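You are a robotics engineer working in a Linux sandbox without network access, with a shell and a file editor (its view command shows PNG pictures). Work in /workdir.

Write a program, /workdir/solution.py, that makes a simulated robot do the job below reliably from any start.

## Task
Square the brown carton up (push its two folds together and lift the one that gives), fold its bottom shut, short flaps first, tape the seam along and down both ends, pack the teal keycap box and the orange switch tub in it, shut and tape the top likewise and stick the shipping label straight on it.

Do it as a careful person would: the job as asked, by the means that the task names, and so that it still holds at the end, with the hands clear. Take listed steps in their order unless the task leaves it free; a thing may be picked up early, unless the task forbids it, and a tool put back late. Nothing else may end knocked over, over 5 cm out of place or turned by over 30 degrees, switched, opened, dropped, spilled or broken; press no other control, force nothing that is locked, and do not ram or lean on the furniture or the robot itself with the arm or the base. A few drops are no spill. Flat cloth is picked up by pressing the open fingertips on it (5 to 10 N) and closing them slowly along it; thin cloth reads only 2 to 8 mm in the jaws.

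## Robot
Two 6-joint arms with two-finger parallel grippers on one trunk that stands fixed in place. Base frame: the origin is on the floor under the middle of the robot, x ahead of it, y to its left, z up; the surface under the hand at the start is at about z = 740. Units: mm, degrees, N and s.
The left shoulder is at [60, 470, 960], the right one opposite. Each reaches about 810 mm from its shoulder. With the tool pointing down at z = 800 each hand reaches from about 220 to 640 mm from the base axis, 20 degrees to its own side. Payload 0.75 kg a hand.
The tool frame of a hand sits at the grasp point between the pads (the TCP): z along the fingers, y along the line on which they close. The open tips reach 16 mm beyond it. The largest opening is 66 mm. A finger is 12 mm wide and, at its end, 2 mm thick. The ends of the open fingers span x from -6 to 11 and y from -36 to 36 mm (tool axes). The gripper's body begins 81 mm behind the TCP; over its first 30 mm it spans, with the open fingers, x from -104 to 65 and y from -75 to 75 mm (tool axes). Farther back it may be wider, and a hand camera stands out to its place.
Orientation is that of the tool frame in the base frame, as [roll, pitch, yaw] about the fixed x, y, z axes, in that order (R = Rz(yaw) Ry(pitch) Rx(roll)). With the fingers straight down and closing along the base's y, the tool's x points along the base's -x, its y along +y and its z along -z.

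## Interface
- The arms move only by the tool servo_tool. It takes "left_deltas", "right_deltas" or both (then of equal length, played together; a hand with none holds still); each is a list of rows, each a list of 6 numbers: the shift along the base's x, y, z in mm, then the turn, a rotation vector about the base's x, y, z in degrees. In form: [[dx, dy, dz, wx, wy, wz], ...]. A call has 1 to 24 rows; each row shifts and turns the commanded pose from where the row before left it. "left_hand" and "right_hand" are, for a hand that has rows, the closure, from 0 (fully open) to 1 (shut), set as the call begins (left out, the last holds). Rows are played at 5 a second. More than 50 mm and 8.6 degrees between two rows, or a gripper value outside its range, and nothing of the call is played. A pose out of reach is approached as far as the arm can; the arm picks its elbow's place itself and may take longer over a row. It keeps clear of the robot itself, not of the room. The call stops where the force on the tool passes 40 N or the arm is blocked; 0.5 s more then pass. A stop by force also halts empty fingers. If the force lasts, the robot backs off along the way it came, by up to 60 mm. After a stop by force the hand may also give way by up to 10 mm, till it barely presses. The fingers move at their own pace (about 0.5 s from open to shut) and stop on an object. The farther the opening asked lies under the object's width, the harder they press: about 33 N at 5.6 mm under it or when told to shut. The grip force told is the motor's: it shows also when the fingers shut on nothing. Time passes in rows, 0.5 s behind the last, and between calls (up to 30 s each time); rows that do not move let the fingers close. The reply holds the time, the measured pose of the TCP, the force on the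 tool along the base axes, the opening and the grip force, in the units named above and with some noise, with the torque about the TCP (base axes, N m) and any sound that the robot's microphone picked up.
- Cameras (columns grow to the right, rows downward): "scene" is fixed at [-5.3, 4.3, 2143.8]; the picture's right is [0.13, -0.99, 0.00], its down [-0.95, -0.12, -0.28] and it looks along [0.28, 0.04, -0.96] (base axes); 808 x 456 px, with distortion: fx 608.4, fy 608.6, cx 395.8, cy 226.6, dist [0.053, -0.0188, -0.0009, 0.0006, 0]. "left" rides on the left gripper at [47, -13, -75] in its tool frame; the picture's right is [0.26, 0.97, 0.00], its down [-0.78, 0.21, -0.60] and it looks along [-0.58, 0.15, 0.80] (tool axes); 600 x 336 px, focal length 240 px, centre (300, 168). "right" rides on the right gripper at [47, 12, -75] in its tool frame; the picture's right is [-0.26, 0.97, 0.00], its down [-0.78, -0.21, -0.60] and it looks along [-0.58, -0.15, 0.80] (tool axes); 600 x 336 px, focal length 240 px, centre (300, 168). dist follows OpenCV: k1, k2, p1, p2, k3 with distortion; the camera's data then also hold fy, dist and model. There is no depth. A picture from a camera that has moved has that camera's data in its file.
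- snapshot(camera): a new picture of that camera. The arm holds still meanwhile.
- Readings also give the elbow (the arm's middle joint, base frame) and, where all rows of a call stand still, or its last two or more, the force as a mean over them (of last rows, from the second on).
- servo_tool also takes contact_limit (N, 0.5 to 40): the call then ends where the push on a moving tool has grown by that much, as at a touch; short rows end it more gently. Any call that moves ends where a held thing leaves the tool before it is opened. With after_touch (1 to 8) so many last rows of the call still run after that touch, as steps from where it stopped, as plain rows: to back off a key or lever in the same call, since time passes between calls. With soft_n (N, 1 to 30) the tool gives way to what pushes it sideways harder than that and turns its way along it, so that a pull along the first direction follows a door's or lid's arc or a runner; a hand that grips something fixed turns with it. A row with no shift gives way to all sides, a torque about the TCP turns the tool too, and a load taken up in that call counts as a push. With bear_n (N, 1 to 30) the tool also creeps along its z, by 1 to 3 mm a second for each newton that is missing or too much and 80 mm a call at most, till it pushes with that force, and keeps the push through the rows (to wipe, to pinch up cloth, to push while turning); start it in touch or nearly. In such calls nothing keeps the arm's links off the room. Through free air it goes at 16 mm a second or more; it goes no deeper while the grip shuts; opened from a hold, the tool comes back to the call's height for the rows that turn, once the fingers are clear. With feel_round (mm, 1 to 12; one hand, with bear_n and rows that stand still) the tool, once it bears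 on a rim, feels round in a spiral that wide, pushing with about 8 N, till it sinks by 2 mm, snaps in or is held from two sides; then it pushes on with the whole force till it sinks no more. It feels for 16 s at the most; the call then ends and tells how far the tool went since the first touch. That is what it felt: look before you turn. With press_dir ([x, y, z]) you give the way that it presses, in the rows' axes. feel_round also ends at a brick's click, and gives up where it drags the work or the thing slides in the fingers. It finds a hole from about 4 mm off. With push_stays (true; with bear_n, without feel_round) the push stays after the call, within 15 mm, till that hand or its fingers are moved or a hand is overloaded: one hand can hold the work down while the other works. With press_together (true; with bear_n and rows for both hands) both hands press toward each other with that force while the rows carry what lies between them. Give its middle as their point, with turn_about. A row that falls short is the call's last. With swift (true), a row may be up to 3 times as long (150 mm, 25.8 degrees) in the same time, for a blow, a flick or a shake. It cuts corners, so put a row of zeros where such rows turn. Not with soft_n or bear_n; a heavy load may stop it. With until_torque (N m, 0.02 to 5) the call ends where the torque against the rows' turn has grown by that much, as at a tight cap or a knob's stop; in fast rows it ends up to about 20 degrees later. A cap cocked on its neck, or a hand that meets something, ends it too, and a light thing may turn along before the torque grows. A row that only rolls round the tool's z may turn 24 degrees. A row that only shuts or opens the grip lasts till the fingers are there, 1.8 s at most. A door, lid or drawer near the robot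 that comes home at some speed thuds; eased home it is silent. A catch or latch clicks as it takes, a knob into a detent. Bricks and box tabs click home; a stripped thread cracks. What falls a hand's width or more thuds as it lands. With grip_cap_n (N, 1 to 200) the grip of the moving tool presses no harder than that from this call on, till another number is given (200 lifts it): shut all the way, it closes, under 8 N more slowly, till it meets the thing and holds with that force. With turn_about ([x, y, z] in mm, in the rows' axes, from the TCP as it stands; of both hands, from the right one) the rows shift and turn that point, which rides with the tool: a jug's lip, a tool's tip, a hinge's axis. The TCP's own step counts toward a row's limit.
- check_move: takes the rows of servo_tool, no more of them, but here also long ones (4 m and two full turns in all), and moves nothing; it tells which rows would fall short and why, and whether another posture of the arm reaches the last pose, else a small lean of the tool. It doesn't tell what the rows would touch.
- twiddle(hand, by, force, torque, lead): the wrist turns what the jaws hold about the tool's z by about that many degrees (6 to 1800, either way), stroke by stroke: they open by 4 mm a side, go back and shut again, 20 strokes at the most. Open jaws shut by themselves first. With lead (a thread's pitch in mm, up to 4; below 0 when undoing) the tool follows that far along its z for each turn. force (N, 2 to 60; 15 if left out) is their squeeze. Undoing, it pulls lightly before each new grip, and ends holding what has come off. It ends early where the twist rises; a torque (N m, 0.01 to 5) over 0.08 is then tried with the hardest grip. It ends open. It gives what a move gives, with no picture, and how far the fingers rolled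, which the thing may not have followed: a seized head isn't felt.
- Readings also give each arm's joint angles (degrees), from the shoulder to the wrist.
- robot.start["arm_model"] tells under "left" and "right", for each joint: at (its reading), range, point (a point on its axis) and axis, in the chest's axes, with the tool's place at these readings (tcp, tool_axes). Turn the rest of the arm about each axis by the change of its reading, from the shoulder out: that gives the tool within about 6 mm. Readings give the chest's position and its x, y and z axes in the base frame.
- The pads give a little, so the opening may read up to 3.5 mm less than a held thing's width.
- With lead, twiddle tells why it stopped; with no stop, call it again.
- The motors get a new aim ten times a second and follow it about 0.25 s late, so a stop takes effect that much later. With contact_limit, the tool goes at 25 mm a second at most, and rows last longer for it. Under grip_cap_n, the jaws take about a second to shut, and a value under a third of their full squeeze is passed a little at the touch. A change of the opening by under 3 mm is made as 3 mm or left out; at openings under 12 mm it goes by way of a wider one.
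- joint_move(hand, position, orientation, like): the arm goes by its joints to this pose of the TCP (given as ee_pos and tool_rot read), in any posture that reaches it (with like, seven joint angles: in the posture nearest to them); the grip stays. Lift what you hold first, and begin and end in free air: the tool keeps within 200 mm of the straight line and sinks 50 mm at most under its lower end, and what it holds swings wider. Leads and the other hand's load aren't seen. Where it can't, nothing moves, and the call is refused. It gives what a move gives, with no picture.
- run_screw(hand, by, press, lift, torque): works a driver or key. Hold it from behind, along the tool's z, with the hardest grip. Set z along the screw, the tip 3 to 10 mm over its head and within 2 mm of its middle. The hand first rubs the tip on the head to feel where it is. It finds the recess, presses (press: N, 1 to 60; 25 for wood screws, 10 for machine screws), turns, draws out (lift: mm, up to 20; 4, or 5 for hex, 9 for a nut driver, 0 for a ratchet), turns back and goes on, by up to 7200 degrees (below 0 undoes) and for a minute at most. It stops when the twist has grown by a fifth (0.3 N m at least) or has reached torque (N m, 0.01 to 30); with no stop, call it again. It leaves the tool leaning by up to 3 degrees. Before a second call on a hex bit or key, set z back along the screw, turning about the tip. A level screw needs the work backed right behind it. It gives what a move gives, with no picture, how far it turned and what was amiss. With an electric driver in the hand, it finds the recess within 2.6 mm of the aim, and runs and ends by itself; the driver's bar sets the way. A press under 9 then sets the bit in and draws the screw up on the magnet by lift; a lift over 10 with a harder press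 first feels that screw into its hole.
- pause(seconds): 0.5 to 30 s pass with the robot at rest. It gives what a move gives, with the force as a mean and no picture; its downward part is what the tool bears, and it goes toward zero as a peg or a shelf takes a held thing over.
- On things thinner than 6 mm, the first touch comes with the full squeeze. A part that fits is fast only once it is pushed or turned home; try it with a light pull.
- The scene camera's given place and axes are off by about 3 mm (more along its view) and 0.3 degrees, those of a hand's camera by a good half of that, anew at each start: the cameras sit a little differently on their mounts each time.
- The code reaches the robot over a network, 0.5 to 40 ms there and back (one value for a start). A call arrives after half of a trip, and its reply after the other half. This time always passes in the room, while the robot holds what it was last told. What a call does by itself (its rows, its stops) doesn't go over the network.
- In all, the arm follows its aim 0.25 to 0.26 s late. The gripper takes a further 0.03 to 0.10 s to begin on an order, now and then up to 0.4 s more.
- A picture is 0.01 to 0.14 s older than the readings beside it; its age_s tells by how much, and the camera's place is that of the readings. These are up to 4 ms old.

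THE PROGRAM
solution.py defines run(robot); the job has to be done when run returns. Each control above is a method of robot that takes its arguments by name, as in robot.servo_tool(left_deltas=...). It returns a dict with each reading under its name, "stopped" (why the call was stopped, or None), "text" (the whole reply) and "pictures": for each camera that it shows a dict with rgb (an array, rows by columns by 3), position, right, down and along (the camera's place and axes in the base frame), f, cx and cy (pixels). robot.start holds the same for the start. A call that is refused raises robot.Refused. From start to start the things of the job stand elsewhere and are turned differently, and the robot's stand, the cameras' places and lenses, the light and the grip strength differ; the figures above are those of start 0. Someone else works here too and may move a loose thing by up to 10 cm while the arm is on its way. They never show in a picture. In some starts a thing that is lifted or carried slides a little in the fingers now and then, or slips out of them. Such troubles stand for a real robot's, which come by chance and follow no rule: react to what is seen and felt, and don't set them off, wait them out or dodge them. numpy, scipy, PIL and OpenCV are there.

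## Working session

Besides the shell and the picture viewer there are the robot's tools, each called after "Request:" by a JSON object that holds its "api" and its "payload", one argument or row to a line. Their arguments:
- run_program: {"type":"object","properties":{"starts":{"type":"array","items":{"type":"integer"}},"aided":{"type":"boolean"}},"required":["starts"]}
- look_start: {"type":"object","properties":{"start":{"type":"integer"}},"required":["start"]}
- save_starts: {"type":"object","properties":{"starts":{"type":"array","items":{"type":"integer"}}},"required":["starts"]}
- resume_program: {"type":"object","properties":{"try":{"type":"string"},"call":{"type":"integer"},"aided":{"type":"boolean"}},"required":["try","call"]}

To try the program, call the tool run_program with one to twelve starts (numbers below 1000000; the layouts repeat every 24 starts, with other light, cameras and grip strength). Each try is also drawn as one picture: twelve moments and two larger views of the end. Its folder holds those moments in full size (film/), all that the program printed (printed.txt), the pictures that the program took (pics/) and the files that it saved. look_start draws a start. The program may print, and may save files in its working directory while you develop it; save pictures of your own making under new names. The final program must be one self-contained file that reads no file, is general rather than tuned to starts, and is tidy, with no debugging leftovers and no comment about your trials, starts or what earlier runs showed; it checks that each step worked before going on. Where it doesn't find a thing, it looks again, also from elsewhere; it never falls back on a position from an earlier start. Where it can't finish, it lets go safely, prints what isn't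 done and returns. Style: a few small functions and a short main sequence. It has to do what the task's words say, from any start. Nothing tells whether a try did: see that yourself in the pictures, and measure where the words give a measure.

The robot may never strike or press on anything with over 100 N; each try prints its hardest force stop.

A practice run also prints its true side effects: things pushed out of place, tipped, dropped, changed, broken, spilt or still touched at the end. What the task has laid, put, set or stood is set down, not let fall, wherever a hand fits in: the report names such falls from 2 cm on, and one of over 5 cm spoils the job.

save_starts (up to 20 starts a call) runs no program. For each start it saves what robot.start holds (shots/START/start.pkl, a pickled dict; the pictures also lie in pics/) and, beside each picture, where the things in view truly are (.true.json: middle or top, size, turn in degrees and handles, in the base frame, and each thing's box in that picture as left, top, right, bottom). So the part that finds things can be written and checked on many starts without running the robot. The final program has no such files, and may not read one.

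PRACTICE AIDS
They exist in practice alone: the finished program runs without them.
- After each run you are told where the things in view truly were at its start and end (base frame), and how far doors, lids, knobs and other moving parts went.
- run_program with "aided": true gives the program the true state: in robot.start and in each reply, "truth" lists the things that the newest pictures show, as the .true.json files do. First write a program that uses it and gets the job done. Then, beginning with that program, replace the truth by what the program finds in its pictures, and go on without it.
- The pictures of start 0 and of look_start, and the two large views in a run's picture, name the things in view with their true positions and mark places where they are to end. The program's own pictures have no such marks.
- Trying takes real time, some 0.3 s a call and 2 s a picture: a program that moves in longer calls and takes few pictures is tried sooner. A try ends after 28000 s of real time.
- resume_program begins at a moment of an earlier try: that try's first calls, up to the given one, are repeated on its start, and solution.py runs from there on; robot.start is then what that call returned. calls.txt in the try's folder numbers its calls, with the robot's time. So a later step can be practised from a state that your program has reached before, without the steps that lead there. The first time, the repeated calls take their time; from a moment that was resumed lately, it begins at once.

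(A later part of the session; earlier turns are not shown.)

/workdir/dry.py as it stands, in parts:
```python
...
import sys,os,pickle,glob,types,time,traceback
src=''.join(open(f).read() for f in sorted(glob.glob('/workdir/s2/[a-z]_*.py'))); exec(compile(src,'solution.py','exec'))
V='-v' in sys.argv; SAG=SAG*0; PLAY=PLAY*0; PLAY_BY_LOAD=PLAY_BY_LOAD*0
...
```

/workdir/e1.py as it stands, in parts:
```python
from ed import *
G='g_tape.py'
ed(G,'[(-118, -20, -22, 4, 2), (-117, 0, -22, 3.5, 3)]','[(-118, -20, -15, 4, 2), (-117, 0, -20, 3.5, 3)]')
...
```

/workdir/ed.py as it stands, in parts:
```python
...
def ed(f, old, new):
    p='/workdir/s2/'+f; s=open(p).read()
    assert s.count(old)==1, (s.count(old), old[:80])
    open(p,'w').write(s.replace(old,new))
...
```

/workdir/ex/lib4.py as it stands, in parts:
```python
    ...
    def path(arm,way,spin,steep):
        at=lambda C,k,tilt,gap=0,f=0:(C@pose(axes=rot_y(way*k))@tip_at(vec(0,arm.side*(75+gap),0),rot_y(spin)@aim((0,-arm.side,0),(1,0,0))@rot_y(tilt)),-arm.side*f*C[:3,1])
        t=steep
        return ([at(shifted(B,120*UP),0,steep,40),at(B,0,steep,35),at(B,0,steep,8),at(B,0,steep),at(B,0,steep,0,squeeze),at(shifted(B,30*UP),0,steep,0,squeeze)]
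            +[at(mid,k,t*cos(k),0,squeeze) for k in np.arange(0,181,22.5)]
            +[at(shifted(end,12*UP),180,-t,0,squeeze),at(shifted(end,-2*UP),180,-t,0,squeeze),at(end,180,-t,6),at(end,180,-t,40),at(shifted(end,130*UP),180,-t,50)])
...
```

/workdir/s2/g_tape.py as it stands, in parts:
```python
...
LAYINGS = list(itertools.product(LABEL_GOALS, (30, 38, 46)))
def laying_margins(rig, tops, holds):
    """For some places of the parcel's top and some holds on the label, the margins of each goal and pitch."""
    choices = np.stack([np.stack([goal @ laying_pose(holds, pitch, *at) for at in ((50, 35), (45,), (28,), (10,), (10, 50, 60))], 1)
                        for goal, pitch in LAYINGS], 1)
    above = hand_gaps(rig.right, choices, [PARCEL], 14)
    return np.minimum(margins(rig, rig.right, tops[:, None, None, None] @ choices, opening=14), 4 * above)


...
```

```bash
cd /workdir; cat > /tmp/e.py <<'E'
import sys; sys.path.insert(0,'/workdir')
from ed import *
ed('g_tape.py', "for at in ((50, 35), (45,), (28,), (10,), (10, 50, 60))], 1)\n                        for goal, pitch in LAYINGS], 1)", "for at in stations], 1) for goal, pitch in LAYINGS], 1)")
ed('g_tape.py', "    choices = np.stack([np.stack([goal @ laying_pose", "    stations = (50, 35), (45,), (28,), (10,), (10, 0, 40), (10, 50, 60)\n    choices = np.stack([np.stack([goal @ laying_pose")
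E
python3 /tmp/e.py; (python3 dry.py 19 20 21 17 > /tmp/d1.txt & python3 dry.py 22 23 3 14 > /tmp/d2.txt; wait); grep -h "^start\|labelling\|TROUBLE\|calls" /tmp/d1.txt /tmp/d2.txt | cut -c1-150; ./mk.sh; cp -r s2 s2_104
```

```text
start 19 edge 294.0
    site labelling_scores:2267 [394.  50.] 40 margins [18] score 9 here 3
    site labelling_scores:2267 [394.  50.] 40 margins [18] score 10 here 10
    calls 454 MB 177 cpu 14 take_label/r/label:-69
start 20 edge 290.0
    site labelling_scores:2267 [390.  50.] 40 margins [17] score 9 here 3
    site labelling_scores:2267 [390.  50.] 40 margins [17] score 10 here 10
    calls 452 MB 177 cpu 15 take_label/r/label:-69
start 21 edge 198.0
    site labelling_scores:2267 [368.  35.] 48 margins [15] score 10 here 10
    calls 445 MB 177 cpu 21 set_down/l/flat carton:-11 carry/r/flat carton:2 wedge_open/l/tape gun:-1 take_label/r/label:-72
start 17 edge 250.0
    site labelling_scores:2267 [398.  35.] 44 margins [-1] score -1 here -1
    calls 443 MB 177 cpu 19 take_label/r/label:-72
start 22 edge 246.0
    site labelling_scores:2267 [394.  35.] 44 margins [17] score 10 here 10
    calls 458 MB 185 cpu 23 take_label/r/label:-71
start 23 edge 250.0
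    site labelling_scores:2267 [410.  20.] 48 margins [11] score 9 here -1
    site labelling_scores:2267 [410.  20.] 48 margins [11] score 10 here 10
    calls 454 MB 185 cpu 21 take_label/r/label:-68
start 3 edge 250.0
    site labelling_scores:2267 [362.  80.] 40 margins [10] score 7 here -11
    site labelling_scores:2267 [362.  80.] 40 margins [10] score 10 here 10
    calls 449 MB 185 cpu 19 take_label/r/label:-67
start 14 edge 254.0
    site labelling_scores:2267 [378.  50.] 16 margins [11] score 8 here -1
    site labelling_scores:2267 [378.  50.] 16 margins [11] score 10 here 10
    calls 448 MB 185 cpu 19 take_label/r/label:-72
```

Request:
{"api": "run_program", "payload": {
  "starts": [42,43,44,45,46,47,24,26,27,29,37,41],
  "aided": true
}}

```text
start 42: the program ran to its end; ended at 1229 s after 792 calls; force stops 0; side effects: parcel label is still touched; picture: runs/104_start42/film.png
truly, at the start (base frame, mm): teal keycap box middle [400.0, -98.0, 756.0], turned 60.0 degrees; brown carton inside top [525.0, 336.0, 818.0], turned -169.0 degrees; orange switch tub middle [465.0, 99.0, 771.0], turned -159.0 degrees; shipping label middle [593.0, 57.0, 815.0], turned -125.0 degrees; brown carton back bottom flap middle [369.0, 352.0, 751.0], turned to 0.0 degrees (shut 90.0, open 0.0); brown carton back wall middle [385.0, 270.0, 751.0], turned to 178.0 degrees (shut 90.0, open 0.0); brown carton back top flap middle [400.0, 187.0, 751.0], turned to 0.0 degrees (shut 90.0, open 0.0); brown carton front bottom flap middle [516.0, 380.0, 742.0], turned to 0.0 degrees (shut 90.0, open 0.0); brown carton left bottom flap middle [547.0, 381.0, 748.0], turned to 0.0 degrees (shut 90.0, open 0.0); brown carton left wall middle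 [561.0, 303.0, 748.0], turned to 2.0 degrees (shut 90.0, open 0.0); brown carton front top flap middle [547.0, 215.0, 742.0], turned to 0.0 degrees (shut 90.0, open 0.0); brown carton left top flap middle [576.0, 224.0, 748.0], turned to 0.0 degrees (shut 90.0, open 0.0); label feeder middle [620.0, 38.0, 777.0], turned -125.0 degrees; blue tape gun middle [528.0, 585.0, 769.0], turned 17.0 degrees
truly, at the end (base frame, mm): brown carton middle [298.0, 191.0, 787.0], turned 48.0 degrees; shipping label middle [310.0, 94.0, 1134.0], turned -35.0 degrees; brown carton left top flap middle [309.0, 90.0, 829.0], turned to 89.9 degrees (shut 90.0, open 0.0); brown carton right top flap middle [402.0, 191.0, 829.0], turned to 89.9 degrees (shut 90.0, open 0.0); brown carton front top flap middle [326.0, 166.0, 833.0], turned to 90.2 degrees (shut 90.0, open 0.0); brown carton back top flap middle [385.0, 116.0, 833.0], turned to 90.2 degrees (shut 90.0, open 0.0); brown carton right wall middle [428.0, 219.0, 787.0], turned to 88.8 degrees (shut 90.0, open 0.0); brown carton left wall middle [284.0, 62.0, 787.0], turned to 88.8 degrees (shut 90.0, open 0.0); brown carton back wall middle [413.0, 90.0, 787.0], turned to 91.2 degrees (shut 90.0, open 0.0)
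truly, parts that move: brown carton back bottom flap turns from 90 (shut) to 0 (open) degrees: 0 at the start, -0.8 to 90.3 on the way, 90 at the end; brown carton back wall turns from 90 (shut) to 0 (open) degrees: 178 at the start, 89.5 to 178 on the way, 91.2 at the end; brown carton back top flap turns from 90 (shut) to 0 (open) degrees: 0 at the start, -75.4 to 90.3 on the way, 90.2 at the end; brown carton front bottom flap turns from 90 (shut) to 0 (open) degrees: 0 at the start, -4.9 to 90.3 on the way, 90 at the end; brown carton left bottom flap turns from 90 (shut) to 0 (open) degrees: 0 at the start, 0 to 111.1 on the way, 89.7 at the end; brown carton left wall turns from 90 (shut) to 0 (open) degrees: 2 at the start, 2 to 90.5 on the way, 88.8 at the end; brown carton front top flap turns from 90 (shut) to 0 (open) degrees: 0 at the start, -81.3 to 90.3 on the way, 90.2 at the end; brown carton left top flap turns from 90 (shut) to 0 (open) degrees: 0 at the start, 0 to 106 on the way, 89.9 at the end
the keycap box is not in the fingers: trying again
the right hand cannot get to where it is needed: trying again
the right hand cannot get to where it is needed: trying again
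the right hand cannot get to where it is needed: trying again

start 43: the program ran to its end; ended at 1307 s after 816 calls; force stops 0; side effects: none; picture: runs/104_start43/film.png
truly, at the start (base frame, mm): teal keycap box middle [389.0, -135.0, 756.0], turned 84.0 degrees; brown carton inside top [560.0, 311.0, 818.0], turned 177.0 degrees; orange switch tub middle [480.0, -195.0, 771.0], turned -23.0 degrees; shipping label middle [604.0, -105.0, 815.0], turned -90.0 degrees; brown carton back bottom flap middle [413.0, 364.0, 751.0], turned to 0.0 degrees (shut 90.0, open 0.0); brown carton back wall middle [408.0, 280.0, 751.0], turned to 178.0 degrees (shut 90.0, open 0.0); brown carton back top flap middle [404.0, 196.0, 751.0], turned to 0.0 degrees (shut 90.0, open 0.0); blue tape gun middle [480.0, 489.0, 769.0], turned 10.0 degrees; brown carton right top flap middle [374.0, 202.0, 744.0], turned to -0.0 degrees (shut 90.0, open 0.0); brown carton front bottom flap middle [562.0, 356.0, 742.0], turned to 0.0 degrees (shut 90.0, open 0.0); brown carton left bottom flap middle [592.0, 350.0, 748.0], turned to 0.0 degrees (shut 90.0, open 0.0); brown carton left wall middle [588.0, 270.0, 748.0], turned to 2.0 degrees (shut 90.0, open 0.0); brown carton front top flap middle [553.0, 188.0, 742.0], turned to 0.0 degrees (shut 90.0, open 0.0); brown carton left top flap middle [584.0, 191.0, 748.0], turned to 0.0 degrees (shut 90.0, open 0.0)
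truly, at the end (base frame, mm): brown carton middle [349.0, 108.0, 787.0], turned 41.0 degrees; shipping label middle [379.0, 70.0, 835.0], turned -51.0 degrees; sticker roll middle [416.0, -500.0, 752.0], turned 90.0 degrees; blue tape gun middle [479.0, 494.0, 769.0], turned 12.0 degrees; brown carton front top flap middle [374.0, 79.0, 833.0], turned to 90.2 degrees (shut 90.0, open 0.0); brown carton right top flap middle [452.0, 95.0, 829.0], turned to 89.8 degrees (shut 90.0, open 0.0); teal t-shirt middle [600.0, -754.0, 742.0], its own corners (two of the hem, then the upper outer ends) [[331.0, -586.0, 742.0], [351.0, -950.0, 743.0], [742.0, -1022.0, 743.0], [713.0, -473.0, 743.0]], the middle of its top edge [824.0, -742.0, 742.0], 100% lying open; brown carton right wall middle [481.0, 121.0, 787.0], turned to 88.8 degrees (shut 90.0, open 0.0)
truly, parts that move: brown carton back bottom flap turns from 90 (shut) to 0 (open) degrees: 0 at the start, -0.8 to 90.3 on the way, 89.9 at the end; brown carton back wall turns from 90 (shut) to 0 (open) degrees: 178 at the start, 87.6 to 178 on the way, 91.2 at the end; brown carton back top flap turns from 90 (shut) to 0 (open) degrees: 0 at the start, -78 to 90.3 on the way, 90.1 at the end; brown carton right top flap turns from 90 (shut) to 0 (open) degrees: -0 at the start, -0.1 to 105.3 on the way, 89.8 at the end; brown carton front bottom flap turns from 90 (shut) to 0 (open) degrees: 0 at the start, -3.8 to 90.3 on the way, 90 at the end; brown carton left bottom flap turns from 90 (shut) to 0 (open) degrees: 0 at the start, 0 to 113.2 on the way, 89.7 at the end; brown carton left wall turns from 90 (shut) to 0 (open) degrees: 2 at the start, 2 to 92.4 on the way, 88.8 at the end; brown carton front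 top flap turns from 90 (shut) to 0 (open) degrees: 0 at the start, -78.8 to 90.3 on the way, 90.2 at the end

start 44: the program ran to its end; ended at 1216 s after 793 calls; force stops 0; side effects: none; picture: runs/104_start44/film.png
truly, at the start (base frame, mm): teal keycap box middle [423.0, -168.0, 756.0], turned 127.0 degrees; brown carton inside top [456.0, 270.0, 818.0], turned -90.0 degrees; orange switch tub middle [459.0, -53.0, 771.0], turned -77.0 degrees; shipping label middle [604.0, -105.0, 815.0], turned -90.0 degrees; brown carton left bottom flap middle [416.0, 300.0, 748.0], turned to 0.0 degrees (shut 90.0, open 0.0); brown carton right bottom flap middle [416.0, 90.0, 744.0], turned to -0.0 degrees (shut 90.0, open 0.0); brown carton front bottom flap middle [412.0, 270.0, 742.0], turned to 0.0 degrees (shut 90.0, open 0.0); brown carton back bottom flap middle [412.0, 120.0, 751.0], turned to 0.0 degrees (shut 90.0, open 0.0); brown carton left wall middle [496.0, 300.0, 748.0], turned to 2.0 degrees (shut 90.0, open 0.0); brown carton back wall middle [496.0, 120.0, 751.0], turned to 178.0 degrees (shut 90.0, open 0.0); blue tape gun middle [480.0, 489.0, 769.0], turned 10.0 degrees; brown carton left top flap middle [576.0, 300.0, 748.0], turned to 0.0 degrees (shut 90.0, open 0.0); label feeder middle [637.0, -105.0, 777.0], turned -90.0 degrees; brown carton front top flap middle [580.0, 270.0, 742.0], turned to 0.0 degrees (shut 90.0, open 0.0); brown carton back top flap middle [580.0, 120.0, 751.0], turned to 0.0 degrees (shut 90.0, open 0.0)
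truly, at the end (base frame, mm): brown carton middle [341.0, 92.0, 787.0], turned 42.0 degrees; shipping label middle [371.0, 51.0, 835.0], turned -50.0 degrees; sticker roll middle [416.0, -500.0, 752.0], turned 90.0 degrees; blue tape gun middle [482.0, 499.0, 769.0], turned 16.0 degrees; brown carton front top flap middle [366.0, 63.0, 833.0], turned to 90.1 degrees (shut 90.0, open 0.0); teal t-shirt middle [600.0, -755.0, 742.0], its own corners (two of the hem, then the upper outer ends) [[331.0, -586.0, 742.0], [350.0, -950.0, 743.0], [741.0, -1022.0, 743.0], [712.0, -474.0, 743.0]], the middle of its top edge [824.0, -743.0, 742.0], 100% lying open; brown carton right top flap middle [445.0, 81.0, 829.0], turned to 89.8 degrees (shut 90.0, open 0.0)
truly, parts that move: brown carton left bottom flap turns from 90 (shut) to 0 (open) degrees: 0 at the start, 0 to 109 on the way, 89.7 at the end; brown carton right bottom flap turns from 90 (shut) to 0 (open) degrees: -0 at the start, -0 to 110.5 on the way, 89.7 at the end; brown carton front bottom flap turns from 90 (shut) to 0 (open) degrees: 0 at the start, -5.3 to 90.3 on the way, 89.9 at the end; brown carton back bottom flap turns from 90 (shut) to 0 (open) degrees: 0 at the start, -0.6 to 90.3 on the way, 89.9 at the end; brown carton left wall turns from 90 (shut) to 0 (open) degrees: 2 at the start, 2 to 91 on the way, 88.8 at the end; brown carton back wall turns from 90 (shut) to 0 (open) degrees: 178 at the start, 89 to 178 on the way, 91.2 at the end; brown carton left top flap turns from 90 (shut) to 0 (open) degrees: 0 at the start, 0 to 103.1 on the way, 89.8 at the end; brown carton front top flap turns from 90 (shut) to 0 (open) degrees: 0 at the start, -80.7 to 90.3 on the way, 90.1 at the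 end

start 45: the program ran to its end; ended at 1389 s after 872 calls; force stops 0; side effects: none; picture: runs/104_start45/film.png
truly, at the start (base frame, mm): teal keycap box middle [306.0, -192.0, 756.0], turned -114.0 degrees; brown carton inside top [318.0, 178.0, 818.0], turned -104.0 degrees; orange switch tub middle [571.0, 59.0, 771.0], turned -167.0 degrees; shipping label middle [496.0, -121.0, 815.0], turned -106.0 degrees; brown carton left wall middle [364.0, 197.0, 748.0], turned to 2.0 degrees (shut 90.0, open 0.0); brown carton left bottom flap middle [286.0, 217.0, 748.0], turned to 0.0 degrees (shut 90.0, open 0.0); brown carton left top flap middle [442.0, 178.0, 748.0], turned to 0.0 degrees (shut 90.0, open 0.0); brown carton front bottom flap middle [275.0, 188.0, 742.0], turned to 0.0 degrees (shut 90.0, open 0.0); brown carton right wall middle [313.0, -7.0, 744.0], turned to 2.0 degrees (shut 90.0, open 0.0); brown carton back top flap middle [402.0, 2.0, 751.0], turned to 0.0 degrees (shut 90.0, open 0.0); brown carton back wall middle [320.0, 23.0, 751.0], turned to 178.0 degrees (shut 90.0, open 0.0); brown carton front top flap middle [438.0, 148.0, 742.0], turned to 0.0 degrees (shut 90.0, open 0.0); brown carton back bottom flap middle [239.0, 43.0, 751.0], turned to 0.0 degrees (shut 90.0, open 0.0); label feeder middle [528.0, -130.0, 777.0], turned -106.0 degrees; blue tape gun middle [428.0, 496.0, 769.0], turned 15.0 degrees; carton leaflet middle [734.0, 209.0, 873.0], turned -93.0 degrees
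truly, at the end (base frame, mm): brown carton middle [310.0, 87.0, 787.0], turned 46.0 degrees; shipping label middle [343.0, 48.0, 835.0], turned -42.0 degrees; sticker roll middle [316.0, -500.0, 752.0], turned 90.0 degrees; blue tape gun middle [437.0, 504.0, 769.0], turned 19.0 degrees; teal t-shirt middle [500.0, -755.0, 742.0], its own corners (two of the hem, then the upper outer ends) [[231.0, -586.0, 742.0], [250.0, -950.0, 743.0], [641.0, -1022.0, 743.0], [612.0, -474.0, 743.0]], the middle of its top edge [724.0, -743.0, 742.0], 100% lying open; brown carton right top flap middle [414.0, 83.0, 829.0], turned to 89.8 degrees (shut 90.0, open 0.0); brown carton right wall middle [440.0, 111.0, 787.0], turned to 88.8 degrees (shut 90.0, open 0.0); brown carton front top flap middle [337.0, 60.0, 833.0], turned to 90.1 degrees (shut 90.0, open 0.0)
truly, parts that move: brown carton left wall turns from 90 (shut) to 0 (open) degrees: 2 at the start, 2 to 92 on the way, 88.8 at the end; brown carton left bottom flap turns from 90 (shut) to 0 (open) degrees: 0 at the start, 0 to 108 on the way, 89.7 at the end; brown carton left top flap turns from 90 (shut) to 0 (open) degrees: 0 at the start, 0 to 102.8 on the way, 89.8 at the end; brown carton front bottom flap turns from 90 (shut) to 0 (open) degrees: 0 at the start, -4.5 to 90.3 on the way, 90 at the end; brown carton right wall turns from 90 (shut) to 0 (open) degrees: 2 at the start, 2 to 92 on the way, 88.8 at the end; brown carton back top flap turns from 90 (shut) to 0 (open) degrees: 0 at the start, -75.5 to 90.3 on the way, 90.1 at the end; brown carton back wall turns from 90 (shut) to 0 (open) degrees: 178 at the start, 88 to 178 on the way, 91.2 at the end; brown carton front top flap turns from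 90 (shut) to 0 (open) degrees: 0 at the start, -76.8 to 90.3 on the way, 90.1 at the end
the keycap box is not in the fingers: trying again
the left arm finds no clear way: trying again
a move fell short: row 1 (row 1: the arm would meet the other arm: trying again

start 46: the program ran to its end; ended at 1252 s after 769 calls; force stops 0; side effects: none; picture: runs/104_start46/film.png
truly, at the start (base frame, mm): teal keycap box middle [348.0, -174.0, 756.0], turned -177.0 degrees; brown carton inside top [407.0, 190.0, 818.0], turned -3.0 degrees; orange switch tub middle [312.0, 53.0, 771.0], turned -82.0 degrees; shipping label middle [550.0, -112.0, 815.0], turned -56.0 degrees; brown carton left bottom flap middle [375.0, 151.0, 748.0], turned to 0.0 degrees (shut 90.0, open 0.0); label feeder middle [577.0, -93.0, 777.0], turned -56.0 degrees; brown carton front bottom flap middle [405.0, 145.0, 742.0], turned to 0.0 degrees (shut 90.0, open 0.0); brown carton left wall middle [379.0, 231.0, 748.0], turned to 2.0 degrees (shut 90.0, open 0.0); brown carton left top flap middle [382.0, 310.0, 748.0], turned to 0.0 degrees (shut 90.0, open 0.0); brown carton front top flap middle [413.0, 313.0, 742.0], turned to 0.0 degrees (shut 90.0, open 0.0); brown carton back bottom flap middle [555.0, 139.0, 751.0], turned to 0.0 degrees (shut 90.0, open 0.0); brown carton back wall middle [559.0, 223.0, 751.0], turned to 178.0 degrees (shut 90.0, open 0.0); brown carton back top flap middle [562.0, 306.0, 751.0], turned to 0.0 degrees (shut 90.0, open 0.0); blue tape gun middle [490.0, 500.0, 769.0], turned 0.0 degrees
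truly, at the end (base frame, mm): brown carton middle [338.0, 83.0, 787.0], turned 46.0 degrees; shipping label middle [370.0, 45.0, 835.0], turned -44.0 degrees; sticker roll middle [366.0, -500.0, 752.0], turned 90.0 degrees; blue tape gun middle [493.0, 491.0, 769.0], turned -13.0 degrees; teal t-shirt middle [550.0, -755.0, 742.0], its own corners (two of the hem, then the upper outer ends) [[281.0, -586.0, 742.0], [300.0, -950.0, 743.0], [691.0, -1022.0, 743.0], [662.0, -474.0, 743.0]], the middle of its top edge [774.0, -743.0, 742.0], 100% lying open; brown carton right top flap middle [443.0, 80.0, 829.0], turned to 89.8 degrees (shut 90.0, open 0.0); brown carton front top flap middle [366.0, 56.0, 833.0], turned to 90.2 degrees (shut 90.0, open 0.0)
truly, parts that move: brown carton left bottom flap turns from 90 (shut) to 0 (open) degrees: 0 at the start, 0 to 107.4 on the way, 89.7 at the end; brown carton front bottom flap turns from 90 (shut) to 0 (open) degrees: 0 at the start, -7.3 to 90.3 on the way, 89.9 at the end; brown carton left wall turns from 90 (shut) to 0 (open) degrees: 2 at the start, 2 to 90.5 on the way, 88.8 at the end; brown carton left top flap turns from 90 (shut) to 0 (open) degrees: 0 at the start, 0 to 102.3 on the way, 89.8 at the end; brown carton front top flap turns from 90 (shut) to 0 (open) degrees: 0 at the start, -77.3 to 90.3 on the way, 90.2 at the end; brown carton back bottom flap turns from 90 (shut) to 0 (open) degrees: 0 at the start, -0.6 to 90.3 on the way, 89.9 at the end; brown carton back wall turns from 90 (shut) to 0 (open) degrees: 178 at the start, 87.6 to 178 on the way, 91.2 at the end; brown carton back top flap turns from 90 (shut) to 0 (open) degrees: 0 at the start, -76.8 to 90.3 on the way, 90.1 at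 the end

start 47: the program ran to its end; ended at 843 s after 631 calls; force stops 0; side effects: none; picture: runs/104_start47/film.png
truly, at the start (base frame, mm): teal keycap box middle [342.0, -166.0, 756.0], turned -14.0 degrees; brown carton inside top [506.0, 315.0, 818.0], turned -99.0 degrees; orange switch tub middle [433.0, 7.0, 771.0], turned 118.0 degrees; shipping label middle [617.0, -41.0, 815.0], turned -88.0 degrees; brown carton right bottom flap middle [440.0, 143.0, 744.0], turned to -0.0 degrees (shut 90.0, open 0.0); brown carton back bottom flap middle [441.0, 173.0, 751.0], turned to 0.0 degrees (shut 90.0, open 0.0); brown carton right wall middle [519.0, 131.0, 744.0], turned to 2.0 degrees (shut 90.0, open 0.0); brown carton left bottom flap middle [471.0, 351.0, 748.0], turned to 0.0 degrees (shut 90.0, open 0.0); brown carton front bottom flap middle [463.0, 322.0, 742.0], turned to 0.0 degrees (shut 90.0, open 0.0); brown carton back wall middle [523.0, 161.0, 751.0], turned to 178.0 degrees (shut 90.0, open 0.0); brown carton left wall middle [550.0, 339.0, 748.0], turned to 2.0 degrees (shut 90.0, open 0.0); label feeder middle [650.0, -40.0, 777.0], turned -88.0 degrees; brown carton back top flap middle [606.0, 149.0, 751.0], turned to 0.0 degrees (shut 90.0, open 0.0); brown carton left top flap middle [629.0, 327.0, 748.0], turned to 0.0 degrees (shut 90.0, open 0.0); brown carton front top flap middle [629.0, 297.0, 742.0], turned to 0.0 degrees (shut 90.0, open 0.0); blue tape gun middle [480.0, 548.0, 769.0], turned 8.0 degrees
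truly, at the end (base frame, mm): teal keycap box middle [364.0, -339.0, 756.0], turned -1.0 degrees; brown carton inside top [506.0, 315.0, 818.0], turned -99.0 degrees; orange switch tub middle [477.0, -345.0, 767.0], turned 95.0 degrees; shipping label middle [617.0, -41.0, 815.0], turned -88.0 degrees; sticker roll middle [366.0, -450.0, 752.0], turned 90.0 degrees
truly, parts that move: brown carton right bottom flap turns from 90 (shut) to 0 (open) degrees: -0 at the start, -0 to -0 on the way, -0 at the end; brown carton back bottom flap turns from 90 (shut) to 0 (open) degrees: 0 at the start, 0 to 0 on the way, 0 at the end; brown carton right wall turns from 90 (shut) to 0 (open) degrees: 2 at the start, 2 to 2 on the way, 2 at the end; brown carton left bottom flap turns from 90 (shut) to 0 (open) degrees: 0 at the start, 0 to 0 on the way, 0 at the end; brown carton front bottom flap turns from 90 (shut) to 0 (open) degrees: 0 at the start, 0 to 0 on the way, 0 at the end; brown carton back wall turns from 90 (shut) to 0 (open) degrees: 178 at the start, 178 to 178 on the way, 178 at the end; brown carton left wall turns from 90 (shut) to 0 (open) degrees: 2 at the start, 2 to 2 on the way, 2 at the end; brown carton back top flap turns from 90 (shut) to 0 (open) degrees: 0 at the start, 0 to 0 on the way, 0 at the end
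a move fell short: stopped in row 3 (right hand): the held thing left the tool: trying again
the switch tub is not to be seen: trying again
the switch tub is not to be seen: trying again
the switch tub is not to be seen: trying again
the switch tub is not to be seen: trying again
the switch tub is not to be seen: trying again
the switch tub is not to be seen: trying again
the switch tub is not to be seen: trying again
the switch tub is not to be seen: trying again
the switch tub is not to be seen: trying again
the switch tub is not to be seen: trying again
the switch tub is not to be seen: trying again
the switch tub is not to be seen: trying again
the switch tub is not to be seen: trying again
the switch tub is not to be seen: trying again

start 24: the program ran to its end; ended at 1260 s after 745 calls; force stops 0; side effects: none; picture: runs/104_start24/film.png
truly, at the start (base frame, mm): teal keycap box middle [318.0, -242.0, 756.0], turned 125.0 degrees; brown carton inside top [330.0, 211.0, 818.0], turned -69.0 degrees; orange switch tub middle [425.0, -81.0, 771.0], turned -147.0 degrees; shipping label middle [541.0, -128.0, 815.0], turned -92.0 degrees; brown carton left wall middle [357.0, 254.0, 748.0], turned to 2.0 degrees (shut 90.0, open 0.0); brown carton left top flap middle [431.0, 282.0, 748.0], turned to 0.0 degrees (shut 90.0, open 0.0); brown carton front top flap middle [446.0, 255.0, 742.0], turned to 0.0 degrees (shut 90.0, open 0.0); brown carton left bottom flap middle [282.0, 225.0, 748.0], turned to 0.0 degrees (shut 90.0, open 0.0); brown carton front bottom flap middle [289.0, 196.0, 742.0], turned to 0.0 degrees (shut 90.0, open 0.0); brown carton back bottom flap middle [342.0, 56.0, 751.0], turned to 0.0 degrees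 (shut 90.0, open 0.0); brown carton back wall middle [420.0, 85.0, 751.0], turned to 178.0 degrees (shut 90.0, open 0.0); brown carton back top flap middle [499.0, 115.0, 751.0], turned to 0.0 degrees (shut 90.0, open 0.0); blue tape gun middle [443.0, 502.0, 769.0], turned 17.0 degrees; label feeder middle [574.0, -129.0, 777.0], turned -92.0 degrees; carton leaflet middle [741.0, 226.0, 873.0], turned -94.0 degrees
truly, at the end (base frame, mm): brown carton middle [306.0, 107.0, 787.0], turned 39.0 degrees; shipping label middle [334.0, 63.0, 835.0], turned -53.0 degrees; sticker roll middle [316.0, -500.0, 752.0], turned 90.0 degrees; blue tape gun middle [448.0, 506.0, 769.0], turned 17.0 degrees; teal t-shirt middle [500.0, -755.0, 742.0], its own corners (two of the hem, then the upper outer ends) [[231.0, -586.0, 742.0], [250.0, -950.0, 743.0], [641.0, -1022.0, 743.0], [612.0, -474.0, 743.0]], the middle of its top edge [724.0, -743.0, 742.0], 100% lying open; brown carton right top flap middle [410.0, 92.0, 829.0], turned to 89.9 degrees (shut 90.0, open 0.0); brown carton front top flap middle [331.0, 78.0, 833.0], turned to 90.2 degrees (shut 90.0, open 0.0); brown carton right wall middle [439.0, 116.0, 787.0], turned to 88.9 degrees (shut 90.0, open 0.0)
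truly, parts that move: brown carton left wall turns from 90 (shut) to 0 (open) degrees: 2 at the start, 2 to 92.4 on the way, 88.9 at the end; brown carton left top flap turns from 90 (shut) to 0 (open) degrees: 0 at the start, 0 to 102.2 on the way, 89.9 at the end; brown carton front top flap turns from 90 (shut) to 0 (open) degrees: 0 at the start, -79.2 to 90.3 on the way, 90.2 at the end; brown carton left bottom flap turns from 90 (shut) to 0 (open) degrees: 0 at the start, 0 to 109.6 on the way, 89.7 at the end; brown carton front bottom flap turns from 90 (shut) to 0 (open) degrees: 0 at the start, -4.7 to 90.3 on the way, 89.9 at the end; brown carton back bottom flap turns from 90 (shut) to 0 (open) degrees: 0 at the start, -0.5 to 90.3 on the way, 89.9 at the end; brown carton back wall turns from 90 (shut) to 0 (open) degrees: 178 at the start, 87.6 to 178 on the way, 91.1 at the end; brown carton back top flap turns from 90 (shut) to 0 (open) degrees: 0 at the start, -77 to 90.3 on the way, 90.1 at the end

start 26: the program ran to its end; ended at 1249 s after 788 calls; force stops 0; side effects: none; picture: runs/104_start26/film.png
truly, at the start (base frame, mm): teal keycap box middle [480.0, 35.0, 756.0], turned -98.0 degrees; brown carton inside top [590.0, 319.0, 818.0], turned -174.0 degrees; orange switch tub middle [355.0, 76.0, 771.0], turned 87.0 degrees; shipping label middle [604.0, -105.0, 815.0], turned -90.0 degrees; brown carton back bottom flap middle [436.0, 347.0, 751.0], turned to 0.0 degrees (shut 90.0, open 0.0); brown carton back wall middle [445.0, 264.0, 751.0], turned to 178.0 degrees (shut 90.0, open 0.0); brown carton right wall middle [415.0, 260.0, 744.0], turned to 2.0 degrees (shut 90.0, open 0.0); blue tape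 gun middle [480.0, 489.0, 769.0], turned 10.0 degrees; brown carton back top flap middle [454.0, 180.0, 751.0], turned to 0.0 degrees (shut 90.0, open 0.0); brown carton right top flap middle [424.0, 181.0, 744.0], turned to -0.0 degrees (shut 90.0, open 0.0); brown carton front bottom flap middle [585.0, 363.0, 742.0], turned to 0.0 degrees (shut 90.0, open 0.0); brown carton left bottom flap middle [615.0, 363.0, 748.0], turned to 0.0 degrees (shut 90.0, open 0.0); brown carton left wall middle [624.0, 283.0, 748.0], turned to 2.0 degrees (shut 90.0, open 0.0); brown carton front top flap middle [603.0, 197.0, 742.0], turned to 0.0 degrees (shut 90.0, open 0.0); brown carton left top flap middle [633.0, 204.0, 748.0], turned to 0.0 degrees (shut 90.0, open 0.0)
truly, at the end (base frame, mm): brown carton middle [343.0, 93.0, 787.0], turned 42.0 degrees; shipping label middle [378.0, 52.0, 835.0], turned -48.0 degrees; sticker roll middle [416.0, -500.0, 752.0], turned 90.0 degrees; blue tape gun middle [485.0, 493.0, 769.0], turned 13.0 degrees; teal t-shirt middle [600.0, -755.0, 742.0], its own corners (two of the hem, then the upper outer ends) [[331.0, -586.0, 742.0], [350.0, -950.0, 743.0], [741.0, -1022.0, 743.0], [712.0, -474.0, 743.0]], the middle of its top edge [824.0, -743.0, 742.0], 100% lying open; brown carton front top flap middle [368.0, 64.0, 833.0], turned to 90.2 degrees (shut 90.0, open 0.0); brown carton right top flap middle [447.0, 82.0, 829.0], turned to 89.9 degrees (shut 90.0, open 0.0)
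truly, parts that move: brown carton back bottom flap turns from 90 (shut) to 0 (open) degrees: 0 at the start, -0.9 to 90.3 on the way, 89.9 at the end; brown carton back wall turns from 90 (shut) to 0 (open) degrees: 178 at the start, 88.1 to 178 on the way, 91.3 at the end; brown carton right wall turns from 90 (shut) to 0 (open) degrees: 2 at the start, 2 to 91.9 on the way, 88.7 at the end; brown carton back top flap turns from 90 (shut) to 0 (open) degrees: 0 at the start, -76.7 to 90.3 on the way, 90.2 at the end; brown carton right top flap turns from 90 (shut) to 0 (open) degrees: -0 at the start, -0.1 to 104.7 on the way, 89.9 at the end; brown carton front bottom flap turns from 90 (shut) to 0 (open) degrees: 0 at the start, -5 to 90.3 on the way, 90.1 at the end; brown carton left bottom flap turns from 90 (shut) to 0 (open) degrees: 0 at the start, 0 to 111.5 on the way, 89.7 at the end; brown carton left wall turns from 90 (shut) to 0 (open) degrees: 2 at the start, 2 to 91.9 on the way, 88.7 at the end

start 27: the program ran to its end; ended at 1402 s after 868 calls; force stops 1, the hardest at 40 N; side effects: none; picture: runs/104_start27/film.png
truly, at the start (base frame, mm): teal keycap box middle [319.0, -69.0, 756.0], turned -81.0 degrees; brown carton inside top [390.0, 281.0, 818.0], turned -114.0 degrees; orange switch tub middle [424.0, -153.0, 771.0], turned -77.0 degrees; shipping label middle [599.0, 20.0, 815.0], turned -110.0 degrees; brown carton left bottom flap middle [365.0, 325.0, 748.0], turned to 0.0 degrees (shut 90.0, open 0.0); brown carton left wall middle [438.0, 293.0, 748.0], turned to 2.0 degrees (shut 90.0, open 0.0); brown carton front bottom flap middle [350.0, 299.0, 742.0], turned to 0.0 degrees (shut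 90.0, open 0.0); brown carton right top flap middle [427.0, 68.0, 744.0], turned to -0.0 degrees (shut 90.0, open 0.0); brown carton back top flap middle [442.0, 94.0, 751.0], turned to 0.0 degrees (shut 90.0, open 0.0); brown carton back wall middle [366.0, 128.0, 751.0], turned to 178.0 degrees (shut 90.0, open 0.0); brown carton left top flap middle [512.0, 260.0, 748.0], turned to 0.0 degrees (shut 90.0, open 0.0); brown carton front top flap middle [503.0, 231.0, 742.0], turned to 0.0 degrees (shut 90.0, open 0.0); brown carton back bottom flap middle [289.0, 162.0, 751.0], turned to 0.0 degrees (shut 90.0, open 0.0); blue tape gun middle [448.0, 527.0, 769.0], turned 15.0 degrees; label feeder middle [630.0, 9.0, 777.0], turned -110.0 degrees
truly, at the end (base frame, mm): brown carton middle [292.0, 135.0, 787.0], turned 41.0 degrees; shipping label middle [322.0, 93.0, 835.0], turned -48.0 degrees; sticker roll middle [366.0, -500.0, 752.0], turned 90.0 degrees; blue tape gun middle [454.0, 530.0, 769.0], turned 17.0 degrees; brown carton right top flap middle [396.0, 123.0, 829.0], turned to 89.8 degrees (shut 90.0, open 0.0); brown carton front top flap middle [318.0, 107.0, 833.0], turned to 90.1 degrees (shut 90.0, open 0.0); brown carton right wall middle [425.0, 149.0, 787.0], turned to 88.7 degrees (shut 90.0, open 0.0); teal t-shirt middle [550.0, -754.0, 742.0], its own corners (two of the hem, then the upper outer ends) [[281.0, -586.0, 742.0], [301.0, -950.0, 743.0], [692.0, -1022.0, 743.0], [663.0, -474.0, 743.0]], the middle of its top edge [774.0, -743.0, 742.0], 100% lying open
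truly, parts that move: brown carton left bottom flap turns from 90 (shut) to 0 (open) degrees: 0 at the start, 0 to 111.7 on the way, 89.7 at the end; brown carton left wall turns from 90 (shut) to 0 (open) degrees: 2 at the start, 2 to 91.5 on the way, 88.7 at the end; brown carton front bottom flap turns from 90 (shut) to 0 (open) degrees: 0 at the start, -5.4 to 90.3 on the way, 90 at the end; brown carton right top flap turns from 90 (shut) to 0 (open) degrees: -0 at the start, -0.1 to 107.8 on the way, 89.8 at the end; brown carton back top flap turns from 90 (shut) to 0 (open) degrees: 0 at the start, -76.7 to 90.3 on the way, 90.1 at the end; brown carton back wall turns from 90 (shut) to 0 (open) degrees: 178 at the start, 88.5 to 178 on the way, 91.3 at the end; brown carton left top flap turns from 90 (shut) to 0 (open) degrees: 0 at the start, 0 to 103 on the way, 89.8 at the end; brown carton front top flap turns from 90 (shut) to 0 (open) degrees: 0 at the start, -79.3 to 90.3 on the way, 90.1 at the end
a move fell short: stopped in row 5 (right hand): the force on the tool passed its limit at 40 N: trying again
the tape gun runs off the seam: trying again

start 29: the program ran to its end; ended at 1267 s after 781 calls; force stops 0; side effects: none; picture: runs/104_start29/film.png
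truly, at the start (base frame, mm): teal keycap box middle [340.0, -69.0, 756.0], turned 138.0 degrees; brown carton inside top [442.0, 386.0, 818.0], turned -120.0 degrees; orange switch tub middle [363.0, 65.0, 771.0], turned 155.0 degrees; shipping label middle [546.0, 20.0, 815.0], turned -103.0 degrees; brown carton right top flap middle [454.0, 170.0, 744.0], turned to -0.0 degrees (shut 90.0, open 0.0); brown carton right wall middle [385.0, 211.0, 744.0], turned to 2.0 degrees (shut 90.0, open 0.0); label feeder middle [578.0, 12.0, 777.0], turned -103.0 degrees; brown carton back top flap middle [472.0, 194.0, 751.0], turned to 0.0 degrees (shut 90.0, open 0.0); brown carton back wall middle [400.0, 237.0, 751.0], turned to 178.0 degrees (shut 90.0, open 0.0); brown carton right bottom flap middle [316.0, 251.0, 744.0], turned to -0.0 degrees (shut 90.0, open 0.0); brown carton back bottom flap middle [328.0, 279.0, 751.0], turned to 0.0 degrees (shut 90.0, open 0.0); brown carton front bottom flap middle [404.0, 409.0, 742.0], turned to 0.0 degrees (shut 90.0, open 0.0); brown carton left bottom flap middle [422.0, 433.0, 748.0], turned to 0.0 degrees (shut 90.0, open 0.0); brown carton left wall middle [491.0, 392.0, 748.0], turned to 2.0 degrees (shut 90.0, open 0.0); blue tape gun middle [438.0, 599.0, 769.0], turned 14.0 degrees; brown carton left top flap middle [560.0, 352.0, 748.0], turned to 0.0 degrees (shut 90.0, open 0.0)
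truly, at the end (base frame, mm): brown carton middle [279.0, 137.0, 787.0], turned 40.0 degrees; shipping label middle [306.0, 95.0, 835.0], turned -52.0 degrees; teal t-shirt middle [500.0, -655.0, 742.0], its own corners (two of the hem, then the upper outer ends) [[231.0, -486.0, 742.0], [250.0, -850.0, 743.0], [641.0, -922.0, 743.0], [612.0, -374.0, 743.0]], the middle of its top edge [724.0, -643.0, 742.0], 100% lying open; blue tape gun middle [448.0, 593.0, 769.0], turned 4.0 degrees; brown carton right top flap middle [382.0, 122.0, 829.0], turned to 89.9 degrees (shut 90.0, open 0.0); brown carton front top flap middle [303.0, 108.0, 833.0], turned to 90.2 degrees (shut 90.0, open 0.0); brown carton right wall middle [411.0, 147.0, 787.0], turned to 88.8 degrees (shut 90.0, open 0.0); badge tub middle [296.0, -905.0, 760.0], turned -90.0 degrees; brown carton back top flap middle [355.0, 50.0, 833.0], turned to 90.1 degrees (shut 90.0, open 0.0)
truly, parts that move: brown carton right top flap turns from 90 (shut) to 0 (open) degrees: -0 at the start, -0.1 to 105.3 on the way, 89.9 at the end; brown carton right wall turns from 90 (shut) to 0 (open) degrees: 2 at the start, 2 to 91.9 on the way, 88.8 at the end; brown carton back top flap turns from 90 (shut) to 0 (open) degrees: 0 at the start, -79.2 to 90.3 on the way, 90.1 at the end; brown carton back wall turns from 90 (shut) to 0 (open) degrees: 178 at the start, 88.1 to 178 on the way, 91.2 at the end; brown carton right bottom flap turns from 90 (shut) to 0 (open) degrees: -0 at the start, -0 to 108.5 on the way, 89.7 at the end; brown carton back bottom flap turns from 90 (shut) to 0 (open) degrees: 0 at the start, -0.5 to 90.3 on the way, 90 at the end; brown carton front bottom flap turns from 90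 (shut) to 0 (open) degrees: 0 at the start, -5.4 to 90.3 on the way, 90 at the end; brown carton left bottom flap turns from 90 (shut) to 0 (open) degrees: 0 at the start, 0 to 108 on the way, 89.7 at the end
a finger came down on the switch tub: trying again

start 37: the program ran to its end; ended at 1252 s after 784 calls; force stops 0; side effects: none; picture: runs/104_start37/film.png
truly, at the start (base frame, mm): teal keycap box middle [337.0, -137.0, 756.0], turned -83.0 degrees; brown carton inside top [373.0, 253.0, 818.0], turned -117.0 degrees; orange switch tub middle [558.0, 171.0, 771.0], turned 93.0 degrees; shipping label middle [427.0, -118.0, 815.0], turned -75.0 degrees; label feeder middle [459.0, -110.0, 777.0], turned -75.0 degrees; brown carton back top flap middle [416.0, 64.0, 751.0], turned to 0.0 degrees (shut 90.0, open 0.0); brown carton back wall middle [341.0, 102.0, 751.0], turned to 178.0 degrees (shut 90.0, open 0.0); brown carton back bottom flap middle [266.0, 139.0, 751.0], turned to 0.0 degrees (shut 90.0, open 0.0); brown carton left bottom flap middle [350.0, 298.0, 748.0], turned to 0.0 degrees (shut 90.0, open 0.0); brown carton front bottom flap middle [333.0, 273.0, 742.0], turned to 0.0 degrees (shut 90.0, open 0.0); brown carton front top flap middle [483.0, 198.0, 742.0], turned to 0.0 degrees (shut 90.0, open 0.0); brown carton left wall middle [422.0, 262.0, 748.0], turned to 2.0 degrees (shut 90.0, open 0.0); brown carton left top flap middle [493.0, 227.0, 748.0], turned to 0.0 degrees (shut 90.0, open 0.0); blue tape gun middle [426.0, 514.0, 769.0], turned 10.0 degrees
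truly, at the end (base frame, mm): brown carton middle [324.0, 136.0, 787.0], turned 44.0 degrees; shipping label middle [356.0, 96.0, 835.0], turned -46.0 degrees; sticker roll middle [316.0, -500.0, 752.0], turned 90.0 degrees; blue tape gun middle [433.0, 523.0, 769.0], turned 14.0 degrees; teal t-shirt middle [500.0, -754.0, 742.0], its own corners (two of the hem, then the upper outer ends) [[231.0, -586.0, 742.0], [251.0, -950.0, 743.0], [642.0, -1022.0, 743.0], [613.0, -474.0, 743.0]], the middle of its top edge [724.0, -743.0, 742.0], 100% lying open; brown carton front top flap middle [351.0, 109.0, 833.0], turned to 90.1 degrees (shut 90.0, open 0.0); brown carton right top flap middle [429.0, 130.0, 829.0], turned to 89.8 degrees (shut 90.0, open 0.0); brown carton right wall middle [456.0, 157.0, 787.0], turned to 88.8 degrees (shut 90.0, open 0.0)
truly, parts that move: brown carton back top flap turns from 90 (shut) to 0 (open) degrees: 0 at the start, -76.9 to 90.3 on the way, 90.1 at the end; brown carton back wall turns from 90 (shut) to 0 (open) degrees: 178 at the start, 89.1 to 178 on the way, 91.2 at the end; brown carton back bottom flap turns from 90 (shut) to 0 (open) degrees: 0 at the start, -0.7 to 90.3 on the way, 89.9 at the end; brown carton left bottom flap turns from 90 (shut) to 0 (open) degrees: 0 at the start, 0 to 110.7 on the way, 89.7 at the end; brown carton front bottom flap turns from 90 (shut) to 0 (open) degrees: 0 at the start, -3.8 to 90.3 on the way, 89.9 at the end; brown carton front top flap turns from 90 (shut) to 0 (open) degrees: 0 at the start, -82.6 to 90.3 on the way, 90.1 at the end; brown carton left wall turns from 90 (shut) to 0 (open) degrees: 2 at the start, 2 to 90.9 on the way, 88.8 at the end; brown carton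 left top flap turns from 90 (shut) to 0 (open) degrees: 0 at the start, 0 to 104.6 on the way, 89.8 at the end

start 41: the program ran to its end; ended at 1206 s after 761 calls; force stops 0; side effects: none; picture: runs/104_start41/film.png
truly, at the start (base frame, mm): teal keycap box middle [444.0, -55.0, 756.0], turned 119.0 degrees; brown carton inside top [487.0, 404.0, 818.0], turned -116.0 degrees; orange switch tub middle [290.0, 111.0, 771.0], turned 81.0 degrees; shipping label middle [597.0, 91.0, 815.0], turned -55.0 degrees; brown carton right bottom flap middle [371.0, 260.0, 744.0], turned to -0.0 degrees (shut 90.0, open 0.0); brown carton right wall middle [442.0, 225.0, 744.0], turned to 2.0 degrees (shut 90.0, open 0.0); brown carton back bottom flap middle [381.0, 289.0, 751.0], turned to 0.0 degrees (shut 90.0, open 0.0); brown carton front bottom flap middle [447.0, 423.0, 742.0], turned to 0.0 degrees (shut 90.0, open 0.0); brown carton left bottom flap middle [464.0, 449.0, 748.0], turned to 0.0 degrees (shut 90.0, open 0.0); brown carton back wall middle [456.0, 252.0, 751.0], turned to 178.0 degrees (shut 90.0, open 0.0); brown carton right top flap middle [514.0, 189.0, 744.0], turned to -0.0 degrees (shut 90.0, open 0.0); brown carton left wall middle [536.0, 413.0, 748.0], turned to 2.0 degrees (shut 90.0, open 0.0); brown carton back top flap middle [531.0, 215.0, 751.0], turned to 0.0 degrees (shut 90.0, open 0.0); label feeder middle [624.0, 110.0, 777.0], turned -55.0 degrees; brown carton left top flap middle [607.0, 378.0, 748.0], turned to 0.0 degrees (shut 90.0, open 0.0); brown carton front top flap middle [597.0, 349.0, 742.0], turned to 0.0 degrees (shut 90.0, open 0.0)
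truly, at the end (base frame, mm): brown carton middle [332.0, 82.0, 787.0], turned 49.0 degrees; shipping label middle [364.0, 47.0, 835.0], turned -41.0 degrees; teal t-shirt middle [550.0, -605.0, 742.0], its own corners (two of the hem, then the upper outer ends) [[281.0, -436.0, 742.0], [300.0, -800.0, 743.0], [691.0, -872.0, 743.0], [662.0, -324.0, 743.0]], the middle of its top edge [774.0, -593.0, 742.0], 100% lying open; blue tape gun middle [528.0, 637.0, 769.0], turned 2.0 degrees; brown carton right top flap middle [437.0, 84.0, 829.0], turned to 89.9 degrees (shut 90.0, open 0.0); brown carton front top flap middle [361.0, 57.0, 833.0], turned to 90.2 degrees (shut 90.0, open 0.0); brown carton right wall middle [461.0, 113.0, 787.0], turned to 88.9 degrees (shut 90.0, open 0.0)
truly, parts that move: brown carton right bottom flap turns from 90 (shut) to 0 (open) degrees: -0 at the start, -0 to 98.6 on the way, 89.7 at the end; brown carton right wall turns from 90 (shut) to 0 (open) degrees: 2 at the start, 2 to 90.9 on the way, 88.9 at the end; brown carton back bottom flap turns from 90 (shut) to 0 (open) degrees: 0 at the start, -0.8 to 90.3 on the way, 90.1 at the end; brown carton front bottom flap turns from 90 (shut) to 0 (open) degrees: 0 at the start, -5.6 to 90.3 on the way, 89.9 at the end; brown carton left bottom flap turns from 90 (shut) to 0 (open) degrees: 0 at the start, 0 to 109.7 on the way, 89.7 at the end; brown carton back wall turns from 90 (shut) to 0 (open) degrees: 178 at the start, 89.1 to 178 on the way, 91.1 at the end; brown carton right top flap turns from 90 (shut) to 0 (open) degrees: -0 at the start, -0.1 to 105.2 on the way, 89.9 at the end; brown carton left wall turns from 90 (shut) to 0 (open) degrees: 2 at the start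, 2 to 90.9 on the way, 88.9 at the end
```

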